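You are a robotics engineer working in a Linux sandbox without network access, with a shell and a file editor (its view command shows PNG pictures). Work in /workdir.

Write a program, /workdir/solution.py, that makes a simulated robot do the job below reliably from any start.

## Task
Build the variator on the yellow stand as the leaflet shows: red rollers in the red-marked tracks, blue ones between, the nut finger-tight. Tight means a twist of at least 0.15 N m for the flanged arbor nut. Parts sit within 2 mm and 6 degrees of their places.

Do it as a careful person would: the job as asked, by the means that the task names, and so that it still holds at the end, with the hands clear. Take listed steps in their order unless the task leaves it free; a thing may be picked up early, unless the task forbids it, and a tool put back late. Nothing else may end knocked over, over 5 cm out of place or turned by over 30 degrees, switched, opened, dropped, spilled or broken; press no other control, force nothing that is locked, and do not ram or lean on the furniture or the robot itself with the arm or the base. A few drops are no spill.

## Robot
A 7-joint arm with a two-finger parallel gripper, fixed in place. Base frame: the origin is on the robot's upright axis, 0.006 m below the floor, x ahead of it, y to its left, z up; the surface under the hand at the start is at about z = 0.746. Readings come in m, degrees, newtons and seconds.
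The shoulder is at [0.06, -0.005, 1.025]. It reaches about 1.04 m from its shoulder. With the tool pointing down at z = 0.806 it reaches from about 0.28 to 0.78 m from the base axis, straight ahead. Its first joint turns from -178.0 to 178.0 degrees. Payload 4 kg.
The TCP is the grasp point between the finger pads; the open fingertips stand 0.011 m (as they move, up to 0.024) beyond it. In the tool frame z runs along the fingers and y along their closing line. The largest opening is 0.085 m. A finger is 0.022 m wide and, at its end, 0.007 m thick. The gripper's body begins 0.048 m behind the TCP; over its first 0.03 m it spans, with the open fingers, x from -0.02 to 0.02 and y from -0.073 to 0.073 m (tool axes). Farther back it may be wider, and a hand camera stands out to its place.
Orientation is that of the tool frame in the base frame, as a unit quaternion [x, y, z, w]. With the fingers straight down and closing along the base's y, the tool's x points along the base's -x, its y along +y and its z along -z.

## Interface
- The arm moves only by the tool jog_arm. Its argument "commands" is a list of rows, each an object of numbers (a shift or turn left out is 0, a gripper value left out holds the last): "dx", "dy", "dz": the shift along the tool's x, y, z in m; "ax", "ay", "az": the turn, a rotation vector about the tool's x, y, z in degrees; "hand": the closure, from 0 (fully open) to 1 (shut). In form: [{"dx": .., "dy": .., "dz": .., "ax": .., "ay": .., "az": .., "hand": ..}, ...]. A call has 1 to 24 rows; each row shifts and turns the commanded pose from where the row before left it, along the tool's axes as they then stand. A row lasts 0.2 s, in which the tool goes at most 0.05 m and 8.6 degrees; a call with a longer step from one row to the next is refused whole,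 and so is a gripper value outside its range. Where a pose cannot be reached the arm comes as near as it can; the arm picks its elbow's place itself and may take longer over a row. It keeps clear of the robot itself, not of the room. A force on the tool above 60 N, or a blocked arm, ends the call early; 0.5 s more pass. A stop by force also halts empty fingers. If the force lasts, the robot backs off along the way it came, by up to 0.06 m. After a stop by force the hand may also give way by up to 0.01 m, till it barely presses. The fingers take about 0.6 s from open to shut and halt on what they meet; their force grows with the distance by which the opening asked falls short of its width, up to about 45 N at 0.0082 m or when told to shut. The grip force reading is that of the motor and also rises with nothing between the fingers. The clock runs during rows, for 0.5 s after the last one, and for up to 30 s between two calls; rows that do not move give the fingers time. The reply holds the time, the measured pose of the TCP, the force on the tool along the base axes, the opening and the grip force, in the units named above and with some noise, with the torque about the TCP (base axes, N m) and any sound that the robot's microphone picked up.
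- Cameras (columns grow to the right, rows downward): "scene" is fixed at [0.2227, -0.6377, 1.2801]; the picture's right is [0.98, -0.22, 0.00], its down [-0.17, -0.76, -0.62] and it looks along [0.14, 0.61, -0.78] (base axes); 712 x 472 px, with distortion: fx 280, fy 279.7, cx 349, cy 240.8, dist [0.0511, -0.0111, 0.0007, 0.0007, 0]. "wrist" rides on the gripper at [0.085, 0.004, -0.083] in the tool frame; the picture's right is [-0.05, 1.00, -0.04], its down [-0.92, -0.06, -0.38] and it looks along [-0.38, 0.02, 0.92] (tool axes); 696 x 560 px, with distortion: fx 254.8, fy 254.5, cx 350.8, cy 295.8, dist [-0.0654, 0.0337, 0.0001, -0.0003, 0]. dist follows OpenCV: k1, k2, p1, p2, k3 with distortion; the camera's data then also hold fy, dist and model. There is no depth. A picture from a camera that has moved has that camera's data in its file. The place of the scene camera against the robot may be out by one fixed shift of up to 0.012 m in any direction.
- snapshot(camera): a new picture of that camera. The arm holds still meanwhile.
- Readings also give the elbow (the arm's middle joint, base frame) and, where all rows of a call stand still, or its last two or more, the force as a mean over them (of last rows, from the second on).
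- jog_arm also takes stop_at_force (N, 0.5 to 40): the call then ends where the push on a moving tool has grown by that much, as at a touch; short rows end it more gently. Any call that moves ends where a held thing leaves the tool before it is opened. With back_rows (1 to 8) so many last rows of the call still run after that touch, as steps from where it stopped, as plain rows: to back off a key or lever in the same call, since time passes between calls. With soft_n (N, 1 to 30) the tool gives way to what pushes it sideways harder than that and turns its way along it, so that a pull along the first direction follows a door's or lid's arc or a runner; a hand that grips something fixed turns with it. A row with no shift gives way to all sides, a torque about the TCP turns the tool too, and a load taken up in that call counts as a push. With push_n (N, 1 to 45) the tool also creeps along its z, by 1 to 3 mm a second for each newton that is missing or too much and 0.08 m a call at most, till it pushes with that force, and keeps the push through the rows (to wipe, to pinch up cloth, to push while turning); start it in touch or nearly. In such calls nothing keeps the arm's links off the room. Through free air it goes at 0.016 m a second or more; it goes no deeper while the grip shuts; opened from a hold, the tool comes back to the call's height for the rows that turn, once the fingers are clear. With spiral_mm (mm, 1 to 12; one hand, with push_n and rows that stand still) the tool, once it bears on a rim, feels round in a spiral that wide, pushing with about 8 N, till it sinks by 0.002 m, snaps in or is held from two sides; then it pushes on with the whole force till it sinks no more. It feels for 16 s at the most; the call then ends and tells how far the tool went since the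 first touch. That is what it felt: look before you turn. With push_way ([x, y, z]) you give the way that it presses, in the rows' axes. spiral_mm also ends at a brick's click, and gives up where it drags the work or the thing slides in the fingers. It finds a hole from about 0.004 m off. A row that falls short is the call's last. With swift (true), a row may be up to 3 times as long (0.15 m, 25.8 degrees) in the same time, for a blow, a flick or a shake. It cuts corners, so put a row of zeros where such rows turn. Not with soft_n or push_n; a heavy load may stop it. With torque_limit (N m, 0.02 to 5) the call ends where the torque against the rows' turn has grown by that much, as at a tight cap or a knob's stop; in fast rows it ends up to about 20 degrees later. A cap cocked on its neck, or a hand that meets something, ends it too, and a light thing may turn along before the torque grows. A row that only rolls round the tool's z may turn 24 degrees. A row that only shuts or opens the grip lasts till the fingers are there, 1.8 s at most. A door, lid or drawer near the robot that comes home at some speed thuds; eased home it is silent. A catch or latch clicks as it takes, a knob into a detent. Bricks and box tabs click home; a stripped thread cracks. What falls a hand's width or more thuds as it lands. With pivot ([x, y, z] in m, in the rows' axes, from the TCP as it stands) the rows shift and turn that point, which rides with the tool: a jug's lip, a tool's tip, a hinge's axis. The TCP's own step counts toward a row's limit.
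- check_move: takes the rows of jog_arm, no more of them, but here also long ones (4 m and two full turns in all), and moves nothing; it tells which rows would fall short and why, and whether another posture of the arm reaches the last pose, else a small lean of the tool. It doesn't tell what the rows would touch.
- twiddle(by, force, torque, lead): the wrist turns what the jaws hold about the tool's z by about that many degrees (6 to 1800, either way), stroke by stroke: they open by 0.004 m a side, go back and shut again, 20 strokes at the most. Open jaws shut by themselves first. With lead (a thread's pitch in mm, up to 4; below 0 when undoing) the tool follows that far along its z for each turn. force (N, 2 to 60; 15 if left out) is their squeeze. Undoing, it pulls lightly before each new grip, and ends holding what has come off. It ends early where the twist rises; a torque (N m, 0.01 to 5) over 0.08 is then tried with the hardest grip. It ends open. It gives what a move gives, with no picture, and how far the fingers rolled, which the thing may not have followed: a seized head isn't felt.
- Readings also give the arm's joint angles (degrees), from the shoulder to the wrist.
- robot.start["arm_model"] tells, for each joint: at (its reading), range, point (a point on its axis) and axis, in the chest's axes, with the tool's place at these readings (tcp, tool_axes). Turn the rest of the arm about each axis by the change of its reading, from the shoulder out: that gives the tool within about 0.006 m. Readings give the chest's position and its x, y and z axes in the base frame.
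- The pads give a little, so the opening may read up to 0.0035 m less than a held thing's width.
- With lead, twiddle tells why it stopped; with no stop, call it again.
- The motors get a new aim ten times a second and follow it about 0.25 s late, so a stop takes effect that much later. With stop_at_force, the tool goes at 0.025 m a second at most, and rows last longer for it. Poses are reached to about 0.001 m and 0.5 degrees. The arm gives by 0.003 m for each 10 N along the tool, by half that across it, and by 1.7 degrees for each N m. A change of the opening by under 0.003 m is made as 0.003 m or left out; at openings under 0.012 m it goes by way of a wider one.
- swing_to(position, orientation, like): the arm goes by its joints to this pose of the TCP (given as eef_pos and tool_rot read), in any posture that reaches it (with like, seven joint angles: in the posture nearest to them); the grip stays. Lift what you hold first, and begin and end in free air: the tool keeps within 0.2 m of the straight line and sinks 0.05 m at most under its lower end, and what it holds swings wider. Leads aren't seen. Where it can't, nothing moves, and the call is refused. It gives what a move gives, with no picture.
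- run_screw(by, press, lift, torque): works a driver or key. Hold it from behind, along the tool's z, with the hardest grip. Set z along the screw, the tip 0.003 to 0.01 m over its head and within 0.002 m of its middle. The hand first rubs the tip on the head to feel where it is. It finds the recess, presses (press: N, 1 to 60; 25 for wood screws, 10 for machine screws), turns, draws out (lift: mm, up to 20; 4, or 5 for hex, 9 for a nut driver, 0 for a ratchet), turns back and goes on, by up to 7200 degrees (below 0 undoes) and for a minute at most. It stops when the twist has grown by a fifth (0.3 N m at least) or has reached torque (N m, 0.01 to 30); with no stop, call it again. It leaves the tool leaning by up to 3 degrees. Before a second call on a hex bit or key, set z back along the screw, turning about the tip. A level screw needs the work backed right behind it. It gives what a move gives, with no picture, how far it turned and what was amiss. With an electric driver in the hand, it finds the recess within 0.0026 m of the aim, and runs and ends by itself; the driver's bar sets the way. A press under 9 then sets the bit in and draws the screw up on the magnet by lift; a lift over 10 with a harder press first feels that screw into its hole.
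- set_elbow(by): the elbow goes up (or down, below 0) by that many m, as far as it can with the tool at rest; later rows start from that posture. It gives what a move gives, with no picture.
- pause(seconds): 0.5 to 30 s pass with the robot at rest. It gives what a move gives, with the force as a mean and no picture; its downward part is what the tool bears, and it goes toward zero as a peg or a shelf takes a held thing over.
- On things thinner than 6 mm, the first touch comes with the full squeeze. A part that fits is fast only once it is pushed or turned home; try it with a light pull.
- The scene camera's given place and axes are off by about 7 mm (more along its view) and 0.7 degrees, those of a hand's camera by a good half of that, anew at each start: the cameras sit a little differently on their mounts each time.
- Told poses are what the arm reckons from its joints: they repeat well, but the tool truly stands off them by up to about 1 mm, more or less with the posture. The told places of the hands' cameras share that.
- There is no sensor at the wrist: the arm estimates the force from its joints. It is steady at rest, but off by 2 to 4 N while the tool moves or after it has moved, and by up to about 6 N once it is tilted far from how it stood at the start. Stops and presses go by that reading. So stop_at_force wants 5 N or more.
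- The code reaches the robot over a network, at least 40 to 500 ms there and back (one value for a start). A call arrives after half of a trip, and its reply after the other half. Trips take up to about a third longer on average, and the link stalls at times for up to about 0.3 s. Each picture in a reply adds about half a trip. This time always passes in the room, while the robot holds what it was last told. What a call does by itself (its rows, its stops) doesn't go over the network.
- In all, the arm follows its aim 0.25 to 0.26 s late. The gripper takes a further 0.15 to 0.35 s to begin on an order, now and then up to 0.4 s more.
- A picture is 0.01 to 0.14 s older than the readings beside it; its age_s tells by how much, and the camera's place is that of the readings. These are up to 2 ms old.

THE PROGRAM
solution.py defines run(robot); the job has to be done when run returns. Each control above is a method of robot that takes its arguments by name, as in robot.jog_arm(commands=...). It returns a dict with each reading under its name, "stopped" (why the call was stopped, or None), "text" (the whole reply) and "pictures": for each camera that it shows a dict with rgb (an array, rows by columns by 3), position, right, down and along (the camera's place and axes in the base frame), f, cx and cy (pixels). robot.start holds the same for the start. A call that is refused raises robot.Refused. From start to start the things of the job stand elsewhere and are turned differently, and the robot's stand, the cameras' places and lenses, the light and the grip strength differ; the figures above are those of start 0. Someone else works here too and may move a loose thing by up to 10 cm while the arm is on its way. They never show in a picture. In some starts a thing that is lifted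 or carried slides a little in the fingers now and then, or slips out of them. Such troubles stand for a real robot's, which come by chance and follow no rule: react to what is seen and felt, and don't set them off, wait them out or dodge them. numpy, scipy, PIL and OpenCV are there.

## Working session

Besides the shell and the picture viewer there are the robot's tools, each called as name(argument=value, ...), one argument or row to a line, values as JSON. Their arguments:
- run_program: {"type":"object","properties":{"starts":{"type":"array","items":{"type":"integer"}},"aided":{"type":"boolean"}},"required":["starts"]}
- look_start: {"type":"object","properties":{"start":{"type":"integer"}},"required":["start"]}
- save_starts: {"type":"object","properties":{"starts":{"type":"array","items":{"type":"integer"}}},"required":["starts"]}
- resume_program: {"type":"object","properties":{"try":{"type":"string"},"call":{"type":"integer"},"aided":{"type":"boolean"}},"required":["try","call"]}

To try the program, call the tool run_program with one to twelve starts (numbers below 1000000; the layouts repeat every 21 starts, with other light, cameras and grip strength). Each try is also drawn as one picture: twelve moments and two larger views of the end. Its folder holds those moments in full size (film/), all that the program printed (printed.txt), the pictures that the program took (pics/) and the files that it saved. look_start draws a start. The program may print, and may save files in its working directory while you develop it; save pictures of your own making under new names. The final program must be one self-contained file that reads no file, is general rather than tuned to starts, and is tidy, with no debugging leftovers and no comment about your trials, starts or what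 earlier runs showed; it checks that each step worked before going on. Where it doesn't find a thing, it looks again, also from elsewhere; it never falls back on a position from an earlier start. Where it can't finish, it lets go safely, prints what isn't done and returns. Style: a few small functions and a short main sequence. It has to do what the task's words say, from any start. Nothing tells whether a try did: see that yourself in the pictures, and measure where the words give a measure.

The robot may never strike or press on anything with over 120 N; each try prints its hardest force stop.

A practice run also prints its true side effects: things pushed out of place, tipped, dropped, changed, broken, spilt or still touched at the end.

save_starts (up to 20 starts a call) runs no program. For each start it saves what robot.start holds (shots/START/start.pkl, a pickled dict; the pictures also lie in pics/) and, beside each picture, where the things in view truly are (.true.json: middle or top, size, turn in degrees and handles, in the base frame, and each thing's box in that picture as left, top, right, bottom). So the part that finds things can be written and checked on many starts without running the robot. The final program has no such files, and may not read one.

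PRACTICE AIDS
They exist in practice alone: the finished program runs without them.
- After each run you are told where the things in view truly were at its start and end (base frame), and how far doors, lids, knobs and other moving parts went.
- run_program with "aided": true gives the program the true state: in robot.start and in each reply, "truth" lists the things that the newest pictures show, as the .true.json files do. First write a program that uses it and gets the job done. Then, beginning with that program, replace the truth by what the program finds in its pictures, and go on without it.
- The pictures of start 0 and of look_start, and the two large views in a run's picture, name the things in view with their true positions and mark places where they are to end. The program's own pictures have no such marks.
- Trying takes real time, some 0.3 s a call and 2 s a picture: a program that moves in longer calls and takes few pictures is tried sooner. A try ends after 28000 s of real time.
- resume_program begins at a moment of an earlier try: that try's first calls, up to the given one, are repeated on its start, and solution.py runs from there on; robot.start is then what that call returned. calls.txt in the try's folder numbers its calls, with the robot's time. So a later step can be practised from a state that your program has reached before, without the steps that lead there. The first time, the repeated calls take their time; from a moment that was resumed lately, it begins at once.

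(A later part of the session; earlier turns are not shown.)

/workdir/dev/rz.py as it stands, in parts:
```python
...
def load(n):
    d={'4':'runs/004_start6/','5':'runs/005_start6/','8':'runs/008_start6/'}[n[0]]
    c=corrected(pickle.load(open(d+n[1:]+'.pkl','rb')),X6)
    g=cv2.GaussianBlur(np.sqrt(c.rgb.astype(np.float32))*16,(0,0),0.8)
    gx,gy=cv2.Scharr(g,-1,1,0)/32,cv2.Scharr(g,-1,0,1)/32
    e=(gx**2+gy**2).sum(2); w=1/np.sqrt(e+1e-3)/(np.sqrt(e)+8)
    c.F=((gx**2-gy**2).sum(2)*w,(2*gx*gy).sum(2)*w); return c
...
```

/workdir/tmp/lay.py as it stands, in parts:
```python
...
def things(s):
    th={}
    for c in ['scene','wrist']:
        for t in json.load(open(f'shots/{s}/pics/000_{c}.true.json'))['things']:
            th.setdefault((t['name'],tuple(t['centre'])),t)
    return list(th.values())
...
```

View /workdir/tmp/a.png

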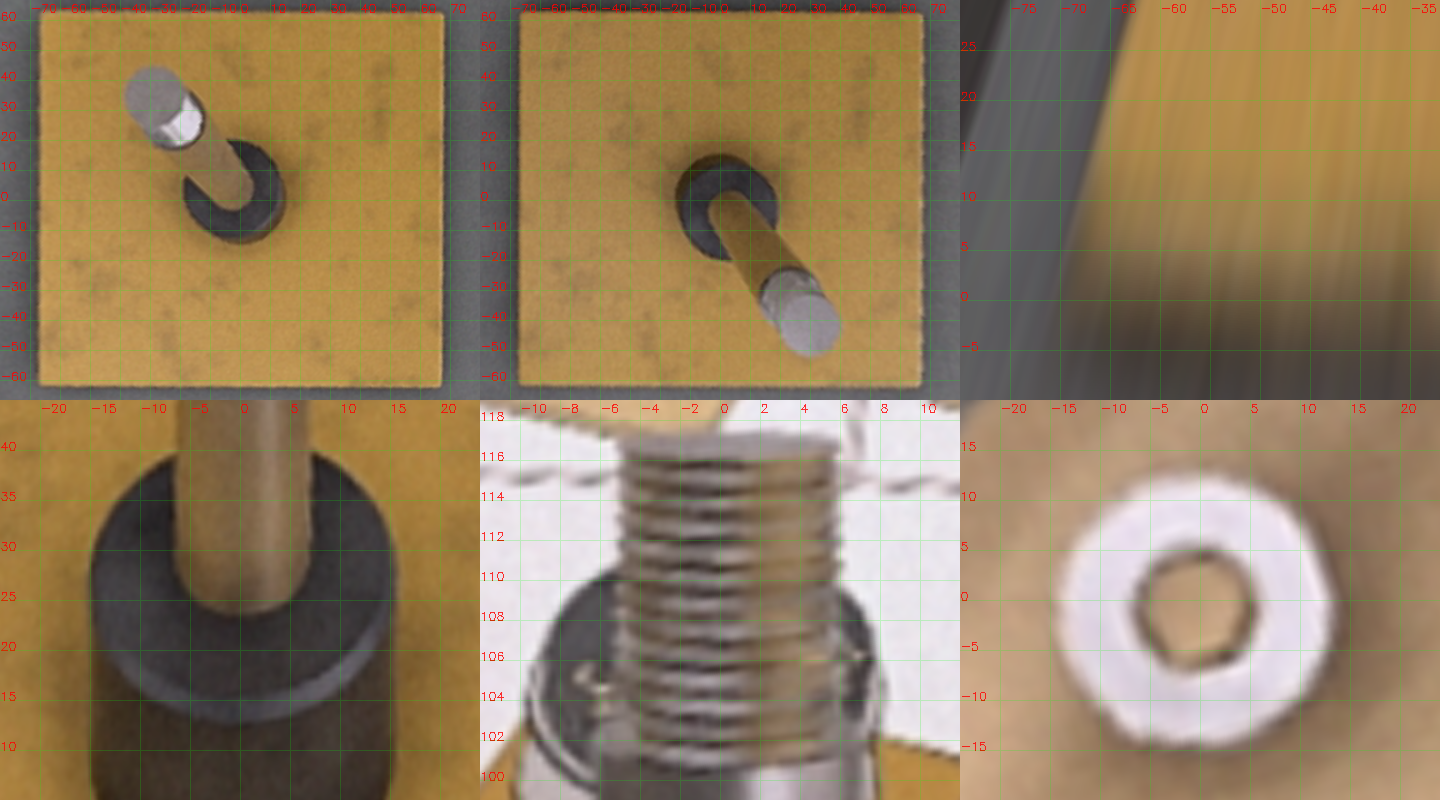

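```bash
cd /workdir && mkdir -p src && cat > src/a_geo.py <<'E'
"""Builds the scooter variator on its stand, guided by the wrist camera and by touch.

Lengths are in mm and angles in degrees; a pose is a 4 x 4 matrix in the base frame.
"""
from collections import namedtuple
from functools import lru_cache

import cv2
import numpy as np
from scipy.spatial.transform import Rotation

X, Y, Z = np.eye(3)


class Trouble(Exception):
    """A step did not work."""


# ---------------------------------------------------------------- geometry

def shift(x=0.0, y=0.0, z=0.0):
    pose = np.eye(4)
    pose[:3, 3] = x, y, z
    return pose


def turn(vector):
    pose = np.eye(4)
    pose[:3, :3] = cv2.Rodrigues(np.radians(np.asarray(vector, float)))[0]
    return pose


def nudged(pose, by=(0, 0, 0), about=(0, 0, 0)):
    """The pose shifted, and turned about its own origin, along the base axes."""
    result = turn(about) @ pose
    result[:3, 3] = pose[:3, 3] + by
    return result


def carry(pose, points):
    return np.asarray(points, float) @ pose[:3, :3].T + pose[:3, 3]


def difference(goal, pose):
    """The shift and the turn, along the base axes, that lead from pose to goal."""
    rotation = Rotation.from_matrix(goal[:3, :3] @ pose[:3, :3].T)
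    return goal[:3, 3] - pose[:3, 3], rotation.as_rotvec(degrees=True)


def length(vector):
    return np.linalg.norm(vector, axis=-1)


def unit(vector):
    return vector / np.maximum(length(vector), 1e-9)[..., None]


def heading(vector):
    return np.degrees(np.arctan2(vector[1], vector[0]))


def wrapped(angle, period=360):
    return (angle + period / 2) % period - period / 2


def lean(axis):
    """The shortest turn that takes the upright to this axis."""
    return unit(np.cross(Z, axis)) * np.degrees(np.arccos(np.clip(axis[2], -1, 1)))


def lattice(*axes):
    return np.stack(np.meshgrid(*axes, indexing="ij"), -1).astype(float)


def around(centre, radius, step, heights):
    """A grid of points about a place, at each of these heights."""
    span = np.arange(-(radius // step), radius // step + 1) * step
    return lattice(centre[0] + span, centre[1] + span, heights)

E
cat > src/b_shapes.py <<'E'

# ---------------------------------------------------------------- shapes

Prism = namedtuple("Prism", "outline low high bore", defaults=[0])
Thing = namedtuple("Thing", "shape pose score", defaults=[0.0])


def circle(radius, corners=40):
    angles = np.arange(corners) * 2 * np.pi / corners
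    return radius * np.c_[np.cos(angles), np.sin(angles)]


def box(x0, x1, y0, y1):
    return np.array([[x0, y0], [x1, y0], [x1, y1], [x0, y1]], float)


def spun(outline, angle):
    return outline @ turn(angle * Z)[:2, :2].T


def prism_edges(outline, low, high, spacing):
    """Points on a prism's edges: place, direction, and the normals of the two faces there."""
    corners = np.c_[outline, np.zeros(len(outline))]
    sides = np.roll(corners, -1, 0) - corners
    normals = np.cross(unit(sides), Z)

    def spread(extent):
        count = max(1, round(extent / spacing))
        return (np.arange(count) + 0.5) / count

    for corner, side, normal, before in zip(corners, sides, normals, np.roll(normals, 1, 0)):
        for share in spread(length(side)):
            yield corner + share * side + high * Z, unit(side), normal, Z
            yield corner + share * side + low * Z, unit(side), normal, -Z
        for share in spread(high - low) if high - low > spacing else ():
            yield corner + (low + share * (high - low)) * Z, Z, normal, before


class Shape:
    """A solid made of upright prisms, with its origin in the middle of its foot."""

    def __init__(self, prisms, size=1.0):
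        self.prisms = [Prism(*(size * np.asarray(value) for value in p)) for p in prisms]
        corners = np.array([(*xy, z) for p in self.prisms for xy in p.outline for z in p[1:3]])
        self.low, self.high = corners.min(0), corners.max(0)
        self.radius, self.height = length(corners[:, :2]).max(), self.high[2]
        self.cell = 0.4 if self.radius < 20 else 1.0
        self.origin = self.low - 2 * self.cell
        self.solid = np.zeros(((self.high - self.origin) / self.cell + 3).astype(int), bool)
        edges = []
        for prism in self.prisms:
            outlines = [prism.outline] + ([circle(prism.bore)[::-1]] if prism.bore else [])
            for outline in outlines:
                edges += prism_edges(outline, prism.low, prism.high, 4 * self.cell)
            self.fill(outlines, prism.low, prism.high)
        self.points, self.directions, self.left, self.right = np.array(edges).swapaxes(0, 1)
        self.sharp = (self.left * self.right).sum(1) < 0.8

    def fill(self, outlines, low, high):
        layer = np.zeros(self.solid.shape[:2], np.uint8)
        cells = [(o - self.origin[:2])[:, ::-1] / self.cell for o in outlines]
        cv2.fillPoly(layer, [c.round().astype(np.int32) for c in cells], 1)
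        core = cv2.erode(layer, np.ones((3, 3), np.uint8)) > 0
        first, last = np.round((np.array([low, high]) - self.origin[2]) / self.cell).astype(int)
        self.solid[:, :, first + 1:max(last, first + 2)] |= core[:, :, None]

    def contains(self, points):
        cells = np.round((points - self.origin) / self.cell).astype(int)
        cells = np.clip(cells, 0, np.array(self.solid.shape) - 1)
        return self.solid[cells[..., 0], cells[..., 1], cells[..., 2]]

    def hides(self, points, eye):
        """Whether the solid stands between each point and the eye."""
        rays = unit(eye - points) + 1e-9
        walls = (np.array([self.low, self.high])[:, None] - points) / rays
        enter, leave = np.maximum(walls.min(0).max(1), 0), walls.max(0).min(1)
        hidden = enter < leave
        steps = np.linspace(enter[hidden], leave[hidden], 60)[..., None]
        hidden[hidden] = self.contains(points[hidden] + steps * rays[hidden]).any(0)
        return hidden


def fingertip(opening):
    """How far the fingertips stand beyond the TCP at this opening."""
    return np.sqrt(57.5 ** 2 - (opening / 2 - 5.6) ** 2) - 32.8


def finger_pads(opening):
    tip, inner = fingertip(opening), opening / 2
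    return [Prism(spun(box(-11, 11, inner + y0, inner + y1), angle), tip - 37.5, tip - 2)
            for angle in (0, 180) for y0, y1 in ((0, 1.3), (1.3, 6.5))]


@lru_cache
def hand(opening):
    """The room that the gripper takes up, in the tool frame."""
    tip, inner = fingertip(opening), opening / 2
    finger = [(box(-13, 13, inner - 1.5, inner + 9), tip - 39, tip + 1.5),
              (box(-10, 10, inner + 2, inner + 17), tip - 36, tip - 8),
              (box(-22, 22, min(inner - 2, 14), inner + 34), tip - 66, tip - 36)]
    return Shape([Prism(spun(outline, angle), low, high)
                  for outline, low, high in finger for angle in (0, 180)]
                 + [Prism(box(-22, 22, -75, 75), -90, -46)])


STAND = [Prism(box(-70, 70, -65, 65), 0, 12), Prism(circle(16), 12, 29.5),
         Prism(circle(6.5), 30, 106.5), Prism(circle(5.85), 106.5, 121.5)]
FINNED = [Prism(circle(56, 80), 7.5, 9.7, 6.8), Prism(circle(14.8), 20.5, 29, 6.8)]
SHIM = [Prism(circle(16), 0, 1.2, 7.6)]
BOSS = [Prism(circle(12), 0, 39, 7.5)]
MOVABLE = [Prism(circle(17.5), 8, 36.3, 13.6), Prism(circle(13.6), 0, 36.3, 12.3),
           Prism(circle(56, 60), 11.4, 13.4, 48.3), Prism(circle(51.3, 60), 13.4, 24, 48.3),
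           *(Prism(spun(box(43, 51, -2.4, 2.4), angle), 14, 39.2) for angle in (0, 120, 240)),
           *(Prism(spun(box(17, 47, y, y + 2.2), angle), 11, 20.3)
             for angle in range(30, 360, 60) for y in (-9.8, 7.6))]
ROLLER = [Prism(circle(8.8), 0, 14, 5.5)]
NOTCHED = np.vstack([box(39.3, 51.6, -6.4, 6.4)[[1, 0, 3, 2]], circle(52, 72)[2:23]])
RAMP = [Prism(np.vstack([spun(NOTCHED, angle) for angle in (0, 120, 240)]), 0, 2.8),
        Prism(circle(21), 2.8, 10), Prism(circle(20.9), 10, 12.8, 7.4)]
GUIDE = [Prism(np.array([[-5.7, -w], [5.7, -w], [5.7, -2.8], [-2.6, -2.8],
                         [-2.6, 2.8], [5.7, 2.8], [5.7, w], [-5.7, w]]), low, high)
         for w, low, high in ((6, 0, 4), (8, 4, 14))]
COLLAR = [Prism(circle(13), 0, 12, 7.5)]
WASHER = [Prism(circle(14), 0, 2, 6.6)]
NUT = [Prism(circle(12.2), 0, 1.8, 6.1), Prism(circle(10.9, 6), 1.8, 12.8, 6.1)]

E
cat > src/c_vision.py <<'E'

# ---------------------------------------------------------------- pictures

def camera_pose(picture):
    pose = shift(*np.multiply(picture["position"], 1000))
    axes = np.array([picture["right"], picture["down"], picture["along"]]).T
    pose[:3, :3] = Rotation.from_matrix(axes).as_matrix()
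    return pose


def sample(image, pixels):
    """The image's values at these pixels, zero outside it."""
    flat = np.asarray(pixels, np.float32).reshape(-1, 2)
    rows = np.resize(flat, (len(flat) // 256 + 1, 256, 2))
    values = cv2.remap(image, rows, None, cv2.INTER_LINEAR).reshape(-1, *image.shape[2:])
    return values[:len(flat)].reshape(np.shape(pixels)[:-1] + image.shape[2:])


class View:
    """A picture with its camera's pose, its edges and the known things that block it."""

    def __init__(self, picture, pose, blockers=()):
        self.pose, self.blockers = pose, list(blockers)
        self.focal = np.array([picture["f"], picture.get("fy", picture["f"])])
        self.centre = np.array([picture["cx"], picture["cy"]])
        self.distortion = picture.get("dist", np.zeros(5))
        self.rgb = picture["rgb"].astype(np.float32)
        soft = cv2.GaussianBlur(16 * np.sqrt(self.rgb + 4), (0, 0), 0.7)
        self.dx, self.dy = cv2.Scharr(soft, -1, 1, 0) / 32, cv2.Scharr(soft, -1, 0, 1) / 32
        xx, yy, xy = ((a * b).sum(2) for a, b in
                      ((self.dx, self.dx), (self.dy, self.dy), (self.dx, self.dy)))
        self.grain = 3 * np.sqrt(np.quantile(xx + yy, 0.3)) + 2
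        slant = np.dstack([xx - yy, 2 * xy]) / (xx + yy + self.grain ** 2)[..., None]
        self.slant = slant.astype(np.float32)

    def pixels(self, points):
        local = (points - self.pose[:3, 3]) @ self.pose[:3, :3]
        flat = local[..., :2] / np.maximum(local[..., 2:], 1)
        k1, k2, p1, p2, k3 = self.distortion
        r2 = np.minimum((flat ** 2).sum(-1, keepdims=True), 4)
        bent = flat * (1 + r2 * (k1 + r2 * (k2 + r2 * k3)) + 2 * flat @ [[p2], [p1]])
        return (bent + r2 * [p2, p1]) * self.focal + self.centre

    def shows(self, points, blockers=()):
        """Whether each point is in the picture, and behind no blocker."""
        pixels, eye = self.pixels(points), self.pose[:3, 3]
        shown = ((pixels > 3) & (pixels < np.array(self.rgb.shape[1::-1]) - 4)).all(-1)
        shown &= unit(points - eye) @ self.pose[:3, 2] > 0.55
        for thing in (*blockers, *self.blockers):
            back = np.linalg.inv(thing.pose)
            shown[shown] = ~thing.shape.hides(carry(back, points[shown]), carry(back, eye))
        return shown

    def visible_edges(self, thing):
        """The numbers of the thing's edge points that this view should show."""
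        shape = thing.shape
        rays = carry(np.linalg.inv(thing.pose), self.pose[:3, 3]) - shape.points
        left, right = (rays * shape.left).sum(1) > 0, (rays * shape.right).sum(1) > 0
        edges = np.flatnonzero(np.where(shape.sharp, left | right, left != right))
        return edges[self.shows(carry(thing.pose, shape.points[edges]), [thing])]

    def trace(self, thing, edges):
        """The pixels of these edge points, and the edges' normals in the picture."""
        points = thing.shape.points[edges]
        ends = np.array([points, points + thing.shape.directions[edges] / 10])
        pixels, ahead = self.pixels(carry(thing.pose, ends))
        return pixels, unit(ahead - pixels)[:, ::-1] * [1, -1]

    def agreement(self, pixels, normals):
        """Near 1 where the picture has an edge with that normal, 0 on average elsewhere."""
        nx, ny = normals.T
        return (sample(self.slant, pixels) * np.c_[nx * nx - ny * ny, 2 * nx * ny]).sum(-1)

    def snap_to_edges(self, pixels, normals, reach):
        """The nearby edge along each normal, and how clear it is."""
        steps = np.arange(-2 * reach - 1, 2 * reach + 1.1, 0.5)
        line = pixels[:, None] + steps[:, None] * normals[:, None]
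        nx, ny = normals.T[..., None, None]
        slope = length(sample(self.dx, line) * nx + sample(self.dy, line) * ny)
        before, here, after = slope[:, :-4], slope[:, 2:-2], slope[:, 4:]
        peaks = (here >= slope[:, 1:-3]) & (here > slope[:, 3:-1])
        merit = peaks * np.sqrt(here) * np.exp(-0.5 * (steps[2:-2] / reach) ** 2)
        best = np.arange(len(pixels)), merit.argmax(1)
        bend = np.maximum(2 * here - before - after, 1e-3)[best]
        offset = steps[2:-2][best[1]] + np.clip((after - before)[best] / bend / 2, -0.5, 0.5)
        clarity = peaks[best] * here[best] ** 2 / (here[best] ** 2 + self.grain ** 2)
        return pixels + offset[:, None] * normals, clarity


def fit(scene, spread, reaches=(3, 2, 1.5, 1, 1)):
    """The numbers for which scene(numbers), a list of (view, thing), lies on the pictures' edges.

    spread tells how far from zero each number may be expected to lie.
    """
    numbers, spread = np.zeros(len(spread)), np.asarray(spread, float)
    for reach in reaches:
        matches = []
        for view, thing in scene(numbers * spread):
            edges = view.visible_edges(thing)
            pixels, normals = view.trace(thing, edges)
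            matches.append((edges, normals, *view.snap_to_edges(pixels, normals, reach)))

        def misses(trial):
            return np.concatenate([
                ((view.pixels(carry(thing.pose, thing.shape.points[edges])) - found) * normals).sum(1)
                for (view, thing), (edges, normals, found, _) in zip(scene(trial * spread), matches)])

        clarity = np.concatenate([match[3] for match in matches])
        miss, prior = misses(numbers), np.eye(len(numbers))
        slopes = np.array([(misses(numbers + 0.01 * row) - miss) / 0.01 for row in prior])
        step = np.zeros_like(numbers)
        for _ in range(5):
            weighted = slopes * clarity / (1 + ((miss + step @ slopes) / (0.5 * reach)) ** 2)
            step = -np.linalg.solve(weighted @ slopes.T + prior, weighted @ miss + numbers)
        numbers = numbers + step
    return numbers * spread


def likeness(thing, views):
    """How well the pictures show the thing's edges where they belong, up to 1."""
    votes = np.concatenate([v.agreement(*v.trace(thing, v.visible_edges(thing))) for v in views])
    return votes.sum() / (len(votes) + 10)


def refined(thing, views, spread=(3, 3, 3, 5, 5, 10), axes=np.eye(4)):
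    """The thing fitted to the pictures; spread is its freedom along and about these axes."""
    def moved(numbers):
        by, about = numbers.reshape(2, 3) @ axes[:3, :3].T
        return Thing(thing.shape, nudged(thing.pose, by, about))

    result = moved(fit(lambda numbers: [(view, moved(numbers)) for view in views], spread))
    return result._replace(score=likeness(result, views))


def search(shape, views, spots, attitudes):
    """For each spot, the best likeness of the shape there and the attitude that gives it."""
    votes = np.zeros((len(attitudes), len(spots)))
    counts = np.full_like(votes, 30)
    _, patches = np.unique((spots[:, :2] - spots[:, :2].min(0)) // 45 @ [1, 1000], return_inverse=True)
    for patch in range(patches.max() + 1):
        chosen = np.flatnonzero(patches == patch)
        centre = spots[chosen].mean(0)
        for view in views:
            offsets = (view.pixels(spots[chosen]) - view.pixels(centre))[:, None]
            for row, attitude in enumerate(attitudes):
                thing = Thing(shape, shift(*centre) @ attitude)
                edges = view.visible_edges(thing)
                pixels, normals = view.trace(thing, edges[::len(edges) // 70 + 1])
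                if len(pixels):
                    votes[row, chosen] += view.agreement(pixels + offsets, normals).sum(1)
                    counts[row, chosen] += len(pixels)
    scores = votes / counts
    return scores.max(0), scores.argmax(0)


def candidates(shape, views, spots, attitudes, count=1, apart=8):
    """The likeliest poses of the shape among these spots and attitudes, the best first."""
    spots = spots.reshape(-1, 3)
    scores, choices = search(shape, views, spots, attitudes)
    for _ in range(count):
        best = scores.argmax()
        yield Thing(shape, shift(*spots[best]) @ attitudes[choices[best]], scores[best])
        scores[length(spots - spots[best]) < apart] = -1

E
cat > dev/lib.py <<'E'
import glob,pickle,sys,time
for f in sorted(glob.glob('/workdir/src/*.py')): exec(compile(open(f).read(),f,'exec'))
np.set_printoptions(precision=2,suppress=True,linewidth=200)
def old(f):
    p=pickle.load(open(f,'rb')); T=shift(*p['tcp']*1000); T[:3,:3]=p['R']; return p,T
def overlay(view,things,k=4,pad=25,size=None,label=None,centre=None):
    if not isinstance(things,list): things=[things]
    px=[view.trace(t,view.visible_edges(t))[0] for t in things]
    a=view.pixels(carry(things[0].pose,things[0].shape.points))
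    c=(a.min(0)+a.max(0))/2; r=min(300,(a.max(0)-a.min(0)).max()/2+pad)
    if size: k=size/(2*r)
    n=int(round(2*r*k))
    M=np.array([[k,0,-(c[0]-r)*k],[0,k,-(c[1]-r)*k]])
    im=cv2.warpAffine(view.rgb,M,(n,n),flags=cv2.INTER_CUBIC).clip(0,255).astype(np.uint8)[:,:,::-1].copy()
    for p,col in zip(px,[(0,255,0),(255,0,255),(0,255,255),(255,255,0)]*9):
        for q in p@M[:,:2].T+M[:,2]: cv2.circle(im,(int(q[0]*16),int(q[1]*16)),14,col,-1,cv2.LINE_AA,4)
    if label: cv2.putText(im,label,(3,14),0,.45,(0,0,255),1)
    return im
def montage(ims,cols,out='/workdir/tmp/a.png'):
    H=max(i.shape[0] for i in ims);W=max(i.shape[1] for i in ims)
    ims=[np.pad(i,((0,H-i.shape[0]),(0,W-i.shape[1]),(0,0))) for i in ims]
    while len(ims)%cols: ims.append(np.zeros_like(ims[0]))
    cv2.imwrite(out,np.vstack([np.hstack(ims[i:i+cols]) for i in range(0,len(ims),cols)]))
E
cat > tmp/cal.py <<'E'
exec(open('dev/lib.py').read())
ims=[]
for s,rough in ((6,[400,-500]),(7,[350,-540]),(4,[360,-440])):
    t0=time.time()
    D=[old(f'runs/008_start{s}/c{i}.pkl') for i in range(8)]
    told=np.linalg.inv(D[0][1])@camera_pose(D[0][0])
    tools=[camera_pose(p)@np.linalg.inv(told) for p,T in D]
    if s==6: print(np.array([np.r_[difference(a,b[1])] for a,b in zip(tools,D)]))
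    pads=Shape(finger_pads(85.2))
    V=[View(p,told) for p,T in D]
    c=max((next(candidates(pads,V,around((0,0),14,1,[z]),[np.eye(4)])) for z in range(-14,15,2)),key=lambda t:t.score)
    f=refined(c,V,(3,3,3,.5,.5,.5))
    print(s,c.pose[:3,3],c.score,difference(f.pose,np.eye(4)),f.score,time.time()-t0)
    mount=np.linalg.inv(f.pose)@told
    W=[View(p,T@mount,[Thing(hand(85),T)]) for (p,_),T in zip(D,tools)]
    best=max((next(candidates(Shape(STAND,k),W,around(rough,20,2,np.arange(728,766,3)),[turn(a*Z) for a in range(0,180,3)])) for k in (0.96,)),key=lambda t:t.score)
    print(best.pose[:3,3],heading(best.pose[:3,0]),best.score,time.time()-t0)
    ims.append(overlay(V[1],f,size=480,pad=0))
    ims.append(overlay(W[5],best,size=480,pad=0))
    def scene(n):
        m=nudged(mount,n[:3],n[3:6]); st=nudged(best.pose,n[6:9],n[9]*Z)@np.diag([1+n[10]]*3+[1])
        for v,w,T in zip(V,W,tools): v.pose=m; w.pose=T@m
        return [(w,Thing(best.shape,st)) for w in W]+[(v,Thing(pads,np.eye(4))) for v in V[:NF]]
    for NF in (0,8):
        n=fit(scene,[3,3,3,1,1,1,5,5,5,3,.05],(5,4,3,2,1.5,1,1)); sc=scene(n)
        print(NF,n[:6],'stand',sc[0][1].pose[:3,3],.96*(1+n[10]),likeness(sc[0][1],W),time.time()-t0)
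    ims.append(overlay(W[5],sc[0][1],size=480,pad=0))
    st=Thing(Shape(STAND,.96*(1+n[10])),nudged(best.pose,n[6:9],n[9]*Z))
    print(np.array([np.r_[difference(refined(st,[w],(2,2,2,1e-3,1e-3,1)).pose,st.pose)][[0,1,2,5]] for w in W]).T)
montage(ims[:6],3)
E
python3 tmp/cal.py
```

```text
[[ 0.    0.    0.   -0.   -0.    0.  ]
 [ 0.11  0.48 -0.33  0.03 -0.1  -0.05]
 [-0.37  0.27 -0.31  0.09 -0.15  0.07]
 [-0.07 -0.39 -0.29  0.16 -0.02  0.02]
 [ 0.32 -0.07 -0.55  0.11 -0.03  0.08]
 [-0.14 -0.09 -0.23  0.11 -0.02  0.13]
 [-0.16 -0.19 -0.4   0.02 -0.08 -0.  ]
 [-0.31 -0.24 -0.19  0.16 -0.05  0.02]]
6 [ 6. -4. -8.] 0.40888017209878624 (array([ 4.28, -3.75, -7.55]), array([-0.26,  0.03,  0.63])) 0.35354226744748846 0.6359970569610596
[ 404. -486.  737.] 42.0 0.44628977966656735 8.365881443023682
0 [ 1.75 -1.14 -0.5  -0.02 -0.13 -0.28] stand [ 403.84 -488.67  742.25] 0.9842245635651564 0.8130229850806381 8.541269540786743
8 [ 1.05 -0.84 -0.79 -0.    0.03 -0.09] stand [ 403.86 -488.65  742.34] 0.9843518093945673 0.8112004260364998 8.785030841827393
[[ 0.22 -0.04 -0.27 -0.08 -0.    0.28 -0.05  0.02]
 [-0.11 -0.02  0.05 -0.2  -0.11  0.35  0.39 -0.04]
 [ 0.27  0.37  0.12  0.02  0.04  0.18 -0.65 -0.09]
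 [ 0.01 -0.02  0.04  0.04  0.02  0.06  0.01  0.03]]
7 [-4.  9.  4.] 0.47381867719116555 (array([-1.52,  8.34,  2.52]), array([-0.73, -0.41,  0.58])) 0.5952825633631889 0.6241240501403809
[ 346. -546.  746.] 26.999999999999993 0.6087218995376467 8.363665103912354
0 [ 2.24  1.69  0.34 -0.28 -0.57  0.88] stand [ 345.43 -545.03  748.6 ] 0.9312530672421155 0.8378712856888798 8.543121576309204
8 [ 0.94  1.66  1.34 -0.37 -0.37  1.17] stand [ 345.38 -545.07  748.92] 0.926300044052776 0.8346402814581313 8.786369562149048
[[ 0.08 -0.18 -0.07 -0.2  -0.16  0.68  0.3  -0.3 ]
 [-0.14  0.08 -0.02 -0.2  -0.09  0.58  0.47 -0.21]
 [ 0.32  0.73  0.13 -0.15  0.13 -0.38 -0.73 -0.32]
 [ 0.01  0.05 -0.   -0.01  0.02  0.08  0.07 -0.02]]
4 [ 2.  4. -6.] 0.49648971480524745 (array([ 1.63,  3.58, -5.57]), array([-0.13,  0.18, -0.11])) 0.6035022744935274 0.5651862621307373
[ 360. -454.  728.] 51.0 0.5222214070945361 7.833305835723877
0 [ 0.79  0.23 -0.16  0.04 -0.27  0.  ] stand [ 360.81 -451.78  732.76] 0.988734224515741 0.8198831219250503 8.012148380279541
8 [ 0.21  0.    0.25 -0.01 -0.18  0.01] stand [ 360.83 -451.76  732.92] 0.9862995314653454 0.8194257907092026 8.255199193954468
[[-0.01  0.06  0.01  0.07 -0.29  0.01  0.16 -0.11]
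 [-0.1   0.19 -0.25 -0.14 -0.04 -0.01  0.38  0.1 ]
 [ 0.18  0.38  0.14 -0.15  0.08  0.07 -0.38 -0.41]
 [ 0.03  0.02  0.    0.02  0.01 -0.03 -0.04 -0.01]]
```

View /workdir/tmp/a.png

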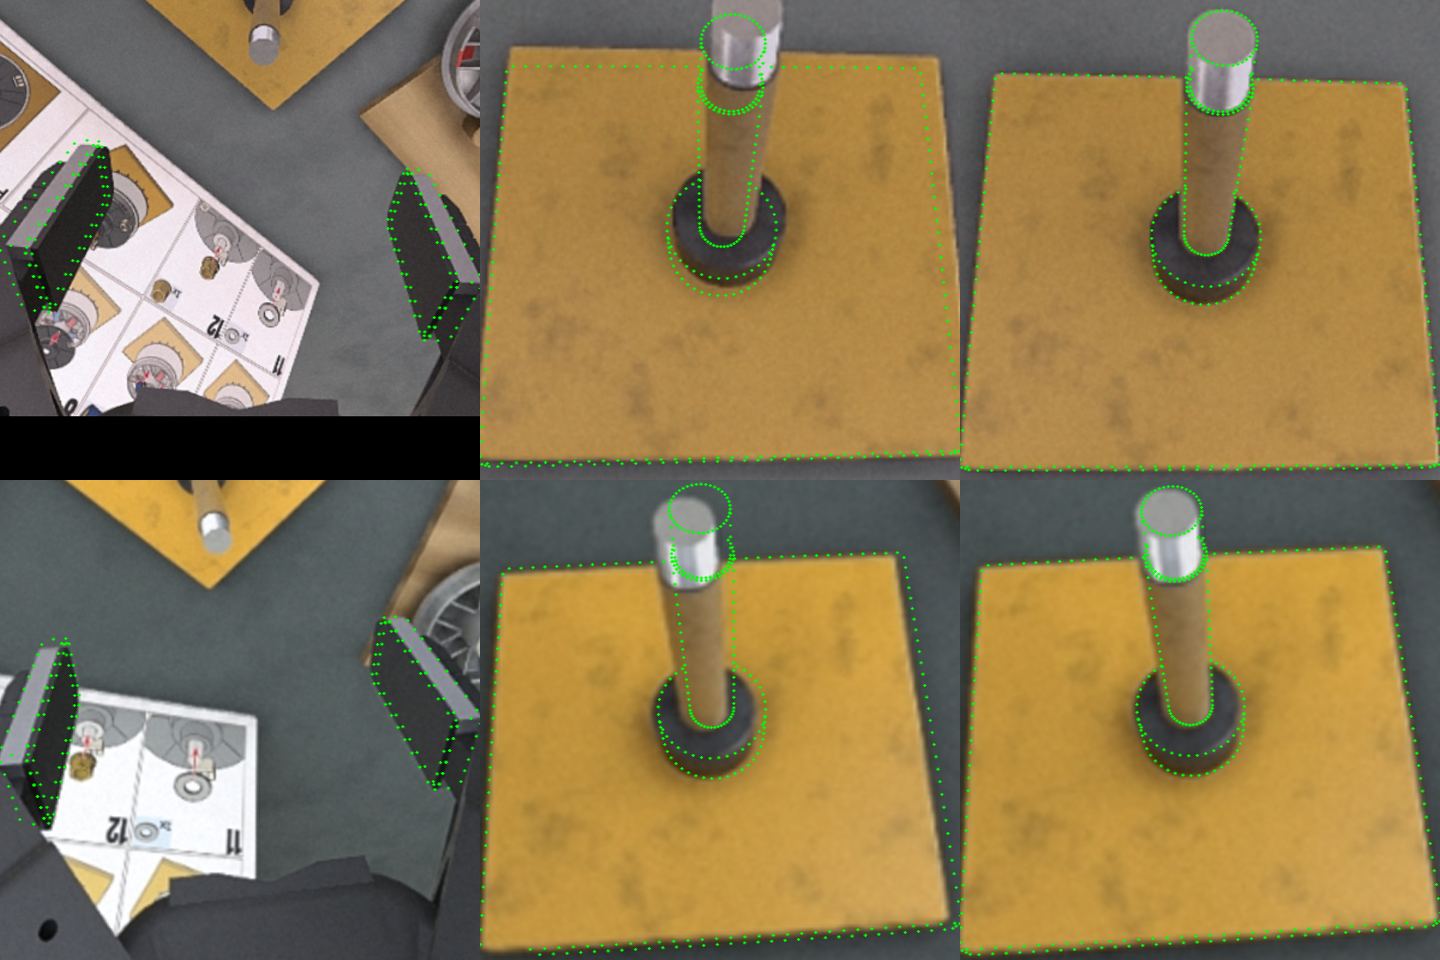

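```bash
cd /workdir && head -6 runs/009_start6/printed.txt; cat > tmp/cal.py <<'E'
exec(open('dev/lib.py').read())
ims=[]
rng=np.random.default_rng(0)
for s,rough in ((6,[400,-500]),(7,[350,-540]),(4,[360,-440])):
    D=[old(f'runs/008_start{s}/c{i}.pkl') for i in range(8)]
    M=np.array([np.linalg.inv(T)@camera_pose(p) for p,T in D])
    told=M.mean(0); told[:3,:3]=Rotation.from_matrix(told[:3,:3]).as_matrix()
    tools=[camera_pose(p)@np.linalg.inv(told) for p,T in D]
    W=[View(p,T@told,[Thing(hand(85),T)]) for (p,_),T in zip(D,tools)]
    for trial in range(5):
        t0=time.time()
        mount=nudged(told,rng.normal(0,4,3)*(trial>0),rng.normal(0,.4,3)*(trial>0))
        W[0].pose=tools[0]@mount
        best=next(candidates(Shape(STAND,.96),W[:1],around(rough,20,2,np.arange(722,772,8)),[turn(a*Z) for a in range(0,180,3)]))
        best.pose[2,3]=746
        def scene(n):
            m=nudged(mount,n[:3],n[3:6]); st=nudged(best.pose,n[6:9],n[9]*Z)@np.diag([1+n[10]]*3+[1])
            for w,T in zip(W,tools): w.pose=T@m
            return [(w,Thing(best.shape,st)) for w in W]
        n=fit(scene,[5,5,5,.5,.5,.5,5,5,8,3,.04],(14,12,10,8,6,5,4,3,2,1.5,1,1)); sc=scene(n)
        m=nudged(mount,n[:3],n[3:6])
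        print(round(best.score,2),n[:3],np.r_[difference(m,told)],'stand',sc[0][1].pose[:3,3],round(.96*(1+n[10]),4),round(likeness(sc[0][1],W),2),round(time.time()-t0,1))
        if trial==0:
            v=View(dict(D[0][0],rgb=np.mean([p['rgb'] for p,T in D],0)),m)
            for sg in (1,-1):
                P=lattice([11],sg*np.arange(38,54,.1),np.arange(-30,14,.1))[0]
                im=sample(v.rgb*1.6,v.pixels(P)).clip(0,255).astype(np.uint8)[:,:,::-1].copy()
                for y in (43.9,49.1): im[int((y-38)*10),::4]=(0,255,0)
                for z in (-26.3,8): im[::4,int((z+30)*10)]=(0,255,0)
                ims.append(im)
montage(ims,2)
E
python3 tmp/cal.py
```

```text
swing [-0.2 -0.3 -0.1] [-0.   -0.16 -0.32] [0.1, -0.8, -0.1] 0.0853 0.1 5.2
zero [-0.2 -0.3  0. ] [-0.   -0.16 -0.32] [0.0, -0.8, -0.2] 0.0853 0.0 6.0
zero [-0.2 -0.3 -0.1] [-0.   -0.16 -0.32] [0.0, -0.8, -0.1] 0.0853 0.1 6.8
zero [-0.2 -0.3 -0.1] [-0.   -0.16 -0.32] [0.0, -0.8, -0.2] 0.0853 0.1 7.7
pause [-0.2 -0.3 -0.1] [-0.   -0.16 -0.32] [0.0, -0.8, -0.1] 0.0853 0.0 9.3
dx.2 [-0.2 -0.3  0. ] [-0.   -0.16 -0.32] [0.0, -0.8, -0.1] 0.0853 0.0 10.1
0.37 [-2.42  2.13  6.85] [-2.42  2.13  6.85  0.24 -0.16 -0.87] stand [ 403.84 -488.67  742.19] 0.9853 0.81 0.9
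0.37 [-7.59 -1.65  9.55] [-2.37  2.13  6.74  0.24 -0.16 -0.87] stand [ 403.84 -488.67  742.16] 0.9858 0.81 0.9
0.32 [ 6.89  3.   11.8 ] [-2.41  2.12  6.82  0.24 -0.16 -0.87] stand [ 403.84 -488.66  742.19] 0.9854 0.81 0.8
0.4 [-4.05 -2.01  7.32] [-2.4   2.16  6.81  0.25 -0.16 -0.86] stand [ 403.84 -488.67  742.18] 0.9855 0.81 0.9
0.36 [-5.99  1.76  9.73] [-2.37  2.13  6.75  0.24 -0.16 -0.87] stand [ 403.84 -488.67  742.16] 0.9858 0.81 0.9
0.46 [ 2.94 -6.39 -2.73] [ 2.94 -6.39 -2.73  0.44 -0.15  0.32] stand [ 345.42 -545.03  748.65] 0.9303 0.84 0.8
0.44 [ 5.52 -5.8  -5.75] [ 2.9  -6.31 -2.61  0.45 -0.15  0.37] stand [ 345.41 -545.04  748.69] 0.9298 0.84 0.8
0.43 [-2.44 -9.41 -3.88] [ 2.94 -6.29 -2.82  0.45 -0.14  0.41] stand [ 345.42 -545.04  748.63] 0.9307 0.84 0.8
0.38 [ -4.25 -11.63  -4.2 ] [ 2.96 -6.37 -2.77  0.44 -0.15  0.35] stand [ 345.42 -545.04  748.65] 0.9305 0.84 0.8
0.43 [ 8.05 -7.98 -4.3 ] [ 2.89 -6.4  -2.58  0.45 -0.16  0.3 ] stand [ 345.41 -545.03  748.7 ] 0.9296 0.84 0.8
0.4 [-0.55 -3.02  5.53] [-0.55 -3.02  5.53  0.17 -0.45  0.11] stand [ 360.81 -451.78  732.72] 0.9894 0.82 0.8
0.23 [-7.23 -8.5   3.09] [-0.9  -3.22  5.62  0.1  -0.35  0.22] stand [ 360.96 -451.79  732.44] 0.9928 0.57 0.8
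0.43 [-4.65 -0.55 -1.5 ] [-0.63 -3.02  5.78  0.16 -0.45  0.13] stand [ 360.81 -451.78  732.81] 0.9881 0.82 0.8
0.3 [ -0.76 -11.03   4.81] [-0.56 -3.02  5.56  0.17 -0.45  0.1 ] stand [ 360.8  -451.78  732.74] 0.9892 0.82 0.8
0.43 [ 4.51 -5.48  3.33] [-0.6  -2.96  5.65  0.17 -0.44  0.14] stand [ 360.81 -451.78  732.76] 0.9888 0.82 0.9
```

View /workdir/tmp/a.png

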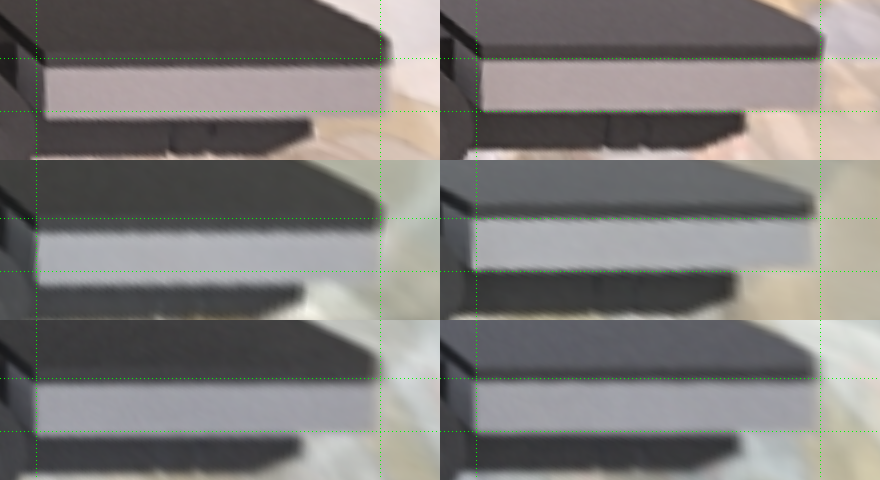

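```bash
cd /workdir && cat > tmp/cal.py <<'E'
exec(open('dev/lib.py').read())
strips=Shape([Prism(box(10.9,11,y,y+5.2),-26.3,7.5) for y in (43.9,-49.1)])
for s,rough in ((6,[400,-500]),(7,[350,-540]),(4,[360,-440])):
    D=[old(f'runs/008_start{s}/{c}{i}.pkl') for c in 'cs' for i in range(8)]
    M=np.array([np.linalg.inv(T)@camera_pose(p) for p,T in D])
    told=M.mean(0); told[:3,:3]=Rotation.from_matrix(told[:3,:3]).as_matrix()
    tools=[camera_pose(p)@np.linalg.inv(told) for p,T in D]
    W=[View(p,T@told,[Thing(hand(85),T)]) for (p,_),T in zip(D,tools)]
    v=View(dict(D[0][0],rgb=np.mean([p['rgb'] for p,T in D],0)),told)
    best=next(candidates(Shape(STAND,.96),W[:1],around(rough,20,2,np.arange(722,772,8)),[turn(a*Z) for a in range(0,180,3)]))
    best.pose[2,3]=746
    mount=told; st=best.pose
    for NV,NF,reach in ((8,0,(14,12,10,8,6,5,4,3,2,1.5,1,1)),(16,0,(3,2,1.5,1,1)),(16,8,(3,2,1.5,1,1)),(16,30,(1,1))):
        def state(n): return nudged(mount,n[:3],n[3:6]),nudged(st,n[6:9],n[9]*Z)@np.diag([1+n[10]]*3+[1])
        def scene(n):
            m,t=state(n); v.pose=m
            for w,T in zip(W,tools): w.pose=T@m
            return [(w,Thing(best.shape,t)) for w in W[:NV]]+[(v,Thing(strips,np.eye(4)))]*NF
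        n=fit(scene,[5,5,5,.5,.5,.5,5,5,8,3,.04],reach); sc=scene(n); mount,st=state(n)
        f=refined(Thing(strips,np.eye(4)),[v],(3,3,3,1e-3,1e-3,1e-3))
        print(s,NV,NF,np.r_[difference(mount,told)],'stand',st[:3,3],round(.96*st[2,2],4),round(likeness(sc[0][1],W),3),'fingers',f.pose[:3,3],round(f.score,2))
        if NF==8: pickle.dump((told,mount,st),open(f'tmp/cal{s}.pkl','wb'))
    S=Thing(best.shape,st)
    print(np.array([np.r_[difference(refined(S,[w],(2,2,2,1e-3,1e-3,1)).pose,S.pose)][[0,1,2]] for w in W[:8]]).T)
E
python3 tmp/cal.py
```

```text
6 8 0 [-2.42  2.13  6.85  0.24 -0.16 -0.87] stand [ 403.84 -488.67  742.19] 0.9853 0.765 fingers [0.68 0.28 0.3 ] 0.7
6 16 0 [-2.53  2.45  6.59  0.24 -0.12 -0.56] stand [ 403.87 -488.62  742.13] 0.9864 0.812 fingers [ 0.6   0.08 -0.08] 0.71
6 16 8 [-3.21  2.38  6.5   0.22  0.01 -0.56] stand [ 403.88 -488.59  742.08] 0.9863 0.808 fingers [ 0.07  0.01 -0.03] 0.71
6 16 30 [-3.27  2.36  6.52  0.22  0.02 -0.56] stand [ 403.88 -488.59  742.07] 0.9863 0.808 fingers [ 0.02 -0.   -0.01] 0.71
[[ 0.07  0.04 -0.22 -0.19 -0.08  0.36 -0.03 -0.05]
 [-0.14 -0.13  0.1  -0.2  -0.26  0.36  0.56 -0.09]
 [ 0.16  0.37  0.15  0.04  0.05  0.15 -0.62 -0.11]]
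7 8 0 [ 2.94 -6.39 -2.72  0.44 -0.15  0.32] stand [ 345.42 -545.03  748.65] 0.9303 0.771 fingers [ 1.05  0.59 -0.98] 0.69
7 16 0 [ 2.04 -5.65 -2.17  0.51  0.04  0.69] stand [ 345.43 -545.1   748.63] 0.928 0.824 fingers [ 0.27  0.59 -0.23] 0.69
7 16 8 [ 1.75 -6.27 -2.06  0.44  0.08  0.68] stand [ 345.52 -545.05  748.48] 0.9281 0.821 fingers [ 0.05  0.08 -0.05] 0.69
7 16 30 [ 1.71 -6.34 -2.03  0.43  0.09  0.67] stand [ 345.53 -545.04  748.46] 0.928 0.82 fingers [ 0.02  0.02 -0.02] 0.69
[[ 0.3  -0.42  0.08 -0.2  -0.6   0.89  0.6  -0.25]
 [-0.02 -0.27 -0.16  0.06 -0.02  0.48  0.65 -0.27]
 [ 0.22  0.67  0.16 -0.11  0.15 -0.24 -0.63 -0.28]]
4 8 0 [-0.55 -3.02  5.52  0.17 -0.45  0.11] stand [ 360.81 -451.78  732.72] 0.9894 0.807 fingers [ 0.55  0.05 -0.64] 0.71
4 16 0 [-1.02 -3.12  5.95  0.13 -0.37  0.15] stand [ 360.85 -451.74  732.83] 0.9871 0.811 fingers [ 0.17 -0.08 -0.15] 0.71
4 16 8 [-1.21 -3.02  6.02  0.14 -0.34  0.16] stand [ 360.82 -451.74  732.74] 0.987 0.811 fingers [ 0.02 -0.01 -0.05] 0.71
4 16 30 [-1.22 -3.02  6.05  0.14 -0.34  0.16] stand [ 360.82 -451.74  732.72] 0.987 0.811 fingers [ 0.01 -0.   -0.01] 0.71
[[-0.04  0.12 -0.04  0.06 -0.2   0.02  0.19 -0.18]
 [-0.16  0.25 -0.21 -0.23 -0.07 -0.14  0.38  0.01]
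 [ 0.15  0.42  0.13 -0.14  0.09  0.06 -0.43 -0.31]]
```

```bash
cd /workdir && cat > tmp/det.py <<'E'
exec(open('dev/lib.py').read())
TR=pickle.load(open('dev/truth.pkl','rb'))
def busy(v):
    b=lambda im: cv2.GaussianBlur(im,(0,0),7)
    return b(length(v.slant))-length(b(v.slant))
def tint(w):
    return lambda v: cv2.GaussianBlur(np.clip((v.rgb@np.float32(w))/(v.rgb.sum(2)+30)*8-1,0,1),(0,0),3)
UP=[np.eye(4)]
spins=lambda step,per:[turn(a*Z) for a in np.arange(0,per,step)]
ims=[]
for s in (6,7,4):
    told,mount,st=pickle.load(open(f'tmp/cal{s}.pkl','rb')); k=.96*st[2,2]; table=st[2,3]
    V=[]
    for n in ['c0']+[f's{i}' for i in range(8)]:
        p,_=old(f'runs/008_start{s}/{n}.pkl'); T=camera_pose(p)@np.linalg.inv(told); V.append(View(p,T@mount,[Thing(hand(85),T)]))
    lying=[a@shift(0,7*k,8.8*k)@turn(90*X) for a in spins(15,180)]
    P={'finned':(FINNED,UP,busy,(0,4,9)),'brass':(SHIM,UP,busy,(18,)),'long':(BOSS,UP,busy,(0,9)),'movable':(MOVABLE,spins(6,120),busy,(0,9)),'red':(ROLLER,lying+UP,tint([1,-2,1]),(0,9)),'blue':(ROLLER,lying+UP,tint([0,-1,1]),(0,9)),'notched':(RAMP,spins(10,120),busy,(19,)),'slide':(GUIDE,spins(15,360),busy,(0,9)),'short':(COLLAR,UP,busy,(0,9)),'arbor':(WASHER,UP,busy,(18,)),'flanged':(NUT,spins(15,60),busy,(0,9))}
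    az=heading(st[:3,3]-[60,0,0])
    grid=carry(shift(*st[:3,3])@turn(az*Z),lattice(np.arange(-280,260,1.5),np.arange(-450,580,1.5),[0]))[:,:,0]
    cues={}
    for name,(pr,att,cue,hs) in P.items():
        t0=time.time(); sh=Shape(pr,k)
        key=(cue,sh.height>25)
        if key not in cues:
            g=grid[::2,::2]+(40 if key[1] else 17)*Z; num=0;den=0.3
            for v in V:
                m=v.shows(g[::4,::4]); m=cv2.resize(m.astype(np.float32),g.shape[1::-1])>.99; num=num+m*sample(cue(v),v.pixels(g)); den=den+m
            cues[key]=cv2.resize(num/den,grid.shape[1::-1])
            if key==(busy,False): ims.append(cv2.applyColorMap((cues[key][::-1,::-1]*600).clip(0,255).astype(np.uint8),cv2.COLORMAP_JET))
        keep=grid[cues[key]>(0.08 if cue is busy else 0.3)]
        spots=np.concatenate([keep+h*k*Z for h in hs])
        C=list(candidates(sh,V,spots,att,6,12))
        out=[]
        for c in C:
            f=refined(c,V); ctr=carry(f.pose,[0,0,sh.height/2])
            t=min(TR[s],key=lambda t:length(np.array(t['centre'])*1000-ctr)); d=np.array(t['centre'])*1000-ctr
            out.append(f"{c.score:.2f}>{f.score:.2f}"+(f" {t['name'][:3]}{length(d):.1f}" if length(d)<15 else ''))
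        print(s,name,len(spots),f'{time.time()-t0:.0f}s',' | '.join(out),flush=True)
montage(ims,2)
E
python3 tmp/det.py
```

```text
6 finned 206160 5s 0.74>0.82 fin1.5 | 0.45>0.56 mov3.2 | 0.39>0.44 not8.1 | 0.33>0.29 fin12.5 | 0.28>0.31 mov13.4 | 0.26>0.23 not11.8
6 brass 67274 2s 0.78>0.88 bra0.6 | 0.53>0.65 arb3.6 | 0.38>0.46 sho5.0 | 0.33>0.31 fla4.4 | 0.31>0.45 red10.4 | 0.26>0.27
6 long 137440 3s 0.71>0.82 lon1.5 | 0.35>0.37 mov4.0 | 0.29>0.39 sho13.7 | 0.27>0.36 lon8.2 | 0.27>0.33 fin5.2 | 0.27>0.23
6 movable 137440 129s 0.47>0.63 mov2.0 | 0.21>0.21 mov11.0 | 0.19>0.15 not6.0 | 0.19>0.18 mov11.4 | 0.18>0.12 fin6.1 | 0.16>0.13 not10.9
6 red 1196 1s 0.59>0.66 red1.3 | 0.58>0.64 red1.5 | 0.32>0.58 red3.3 | 0.30>0.35 | 0.27>0.33 | 0.27>0.30 red7.6
6 blue 514 1s 0.66>0.74 blu1.6 | 0.62>0.70 blu1.2 | 0.55>0.66 blu0.7 | 0.28>0.22 blu12.8 | 0.22>0.28 blu9.0 | 0.15>0.18 blu10.7
6 notched 67274 25s 0.52>0.70 not1.4 | 0.25>0.20 fin4.6 | 0.24>0.24 mov4.1 | 0.21>0.20 not14.1 | 0.18>0.17 not14.9 | 0.18>0.16 not14.3
6 slide 134548 47s 0.45>0.54 sli0.9 | 0.42>0.49 sli1.2 | 0.37>0.46 sli1.0 | 0.36>0.29 blu1.9 | 0.35>0.26 blu3.2 | 0.34>0.35 blu1.8
6 short 134548 3s 0.62>0.66 arb5.1 | 0.61>0.76 sho1.2 | 0.46>0.48 bra4.6 | 0.40>0.46 fla3.2 | 0.40>0.37 red3.1 | 0.33>0.34 blu6.1
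6 arbor 67274 2s 0.81>0.86 arb1.3 | 0.60>0.64 bra2.2 | 0.50>0.58 sho5.0 | 0.42>0.52 fla5.0 | 0.39>0.42 red13.0 | 0.30>0.32 blu5.6
6 flanged 134548 10s 0.49>0.58 fla1.5 | 0.46>0.47 red3.6 | 0.39>0.39 sho2.2 | 0.32>0.34 blu2.8 | 0.31>0.29 blu4.7 | 0.29>0.29 red3.5
7 finned 276345 7s 0.51>0.70 fin1.1 | 0.47>0.63 mov2.4 | 0.47>0.46 not8.1 | 0.35>0.42 not5.1 | 0.33>0.28 | 0.30>0.70 fin1.1
7 brass 88254 2s 0.72>0.79 bra0.8 | 0.61>0.73 arb1.1 | 0.52>0.60 sho4.5 | 0.36>0.41 | 0.33>0.30 red4.8 | 0.31>0.32
7 long 184230 4s 0.67>0.75 lon1.2 | 0.39>0.44 mov2.3 | 0.31>0.38 fin6.4 | 0.27>0.20 red14.5 | 0.27>0.26 | 0.24>0.23 red11.4
7 movable 184230 171s 0.45>0.57 mov1.2 | 0.23>0.24 mov10.3 | 0.22>0.19 not6.1 | 0.20>0.16 fin5.4 | 0.19>0.19 mov10.9 | 0.17>0.15 not6.0
7 red 916 1s 0.63>0.65 red0.5 | 0.57>0.63 red0.5 | 0.49>0.51 red2.3 | 0.27>0.25 red13.7 | 0.23>0.30 red11.5 | 0.20>0.20 red13.5
7 blue 278 1s 0.63>0.69 blu0.4 | 0.59>0.66 blu0.5 | 0.59>0.61 blu1.4 | -1.00>0.31 blu11.6 | -1.00>0.31 blu11.6 | -1.00>0.31 blu11.6
7 notched 88254 32s 0.55>0.65 not0.6 | 0.29>0.25 mov6.0 | 0.27>0.26 not12.8 | 0.23>0.19 | 0.22>0.21 fin6.9 | 0.20>0.22 not12.3
7 slide 176508 68s 0.56>0.62 sli1.4 | 0.42>0.51 sli1.3 | 0.39>0.39 blu1.2 | 0.36>0.34 blu1.4 | 0.36>0.37 blu1.8 | 0.34>0.38 red1.7
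7 short 176508 4s 0.67>0.69 arb4.3 | 0.63>0.64 sho1.0 | 0.45>0.57 bra3.3 | 0.40>0.39 red3.5 | 0.38>0.39 blu3.9 | 0.38>0.42 blu2.7
7 arbor 88254 2s 0.76>0.82 arb0.8 | 0.65>0.65 bra2.2 | 0.61>0.66 sho4.6 | 0.39>0.43 | 0.36>0.47 fla5.4 | 0.36>0.38 red3.9
7 flanged 176508 14s 0.45>0.53 fla0.8 | 0.44>0.44 sho1.8 | 0.42>0.44 blu2.0 | 0.41>0.41 arb4.7 | 0.40>0.38 red1.9 | 0.38>0.39 blu1.6
4 finned 254829 6s 0.53>0.74 fin0.9 | 0.39>0.47 not7.4 | 0.37>0.51 mov3.1 | 0.27>0.74 fin0.9 | 0.26>0.29 arb6.0 | 0.23>0.29 not13.3
4 brass 79932 2s 0.77>0.83 bra0.5 | 0.63>0.74 arb1.7 | 0.29>0.30 blu5.2 | 0.29>0.32 | 0.28>0.30 | 0.27>0.39
4 long 169886 4s 0.52>0.69 lon1.3 | 0.41>0.42 mov3.8 | 0.28>0.33 mov10.4 | 0.25>0.24 | 0.24>0.22 blu10.2 | 0.24>0.30 fin7.0
Still running in the background as job /tmp/bash_jobs.1000/54c5724f9f8d (pid 2189).
```

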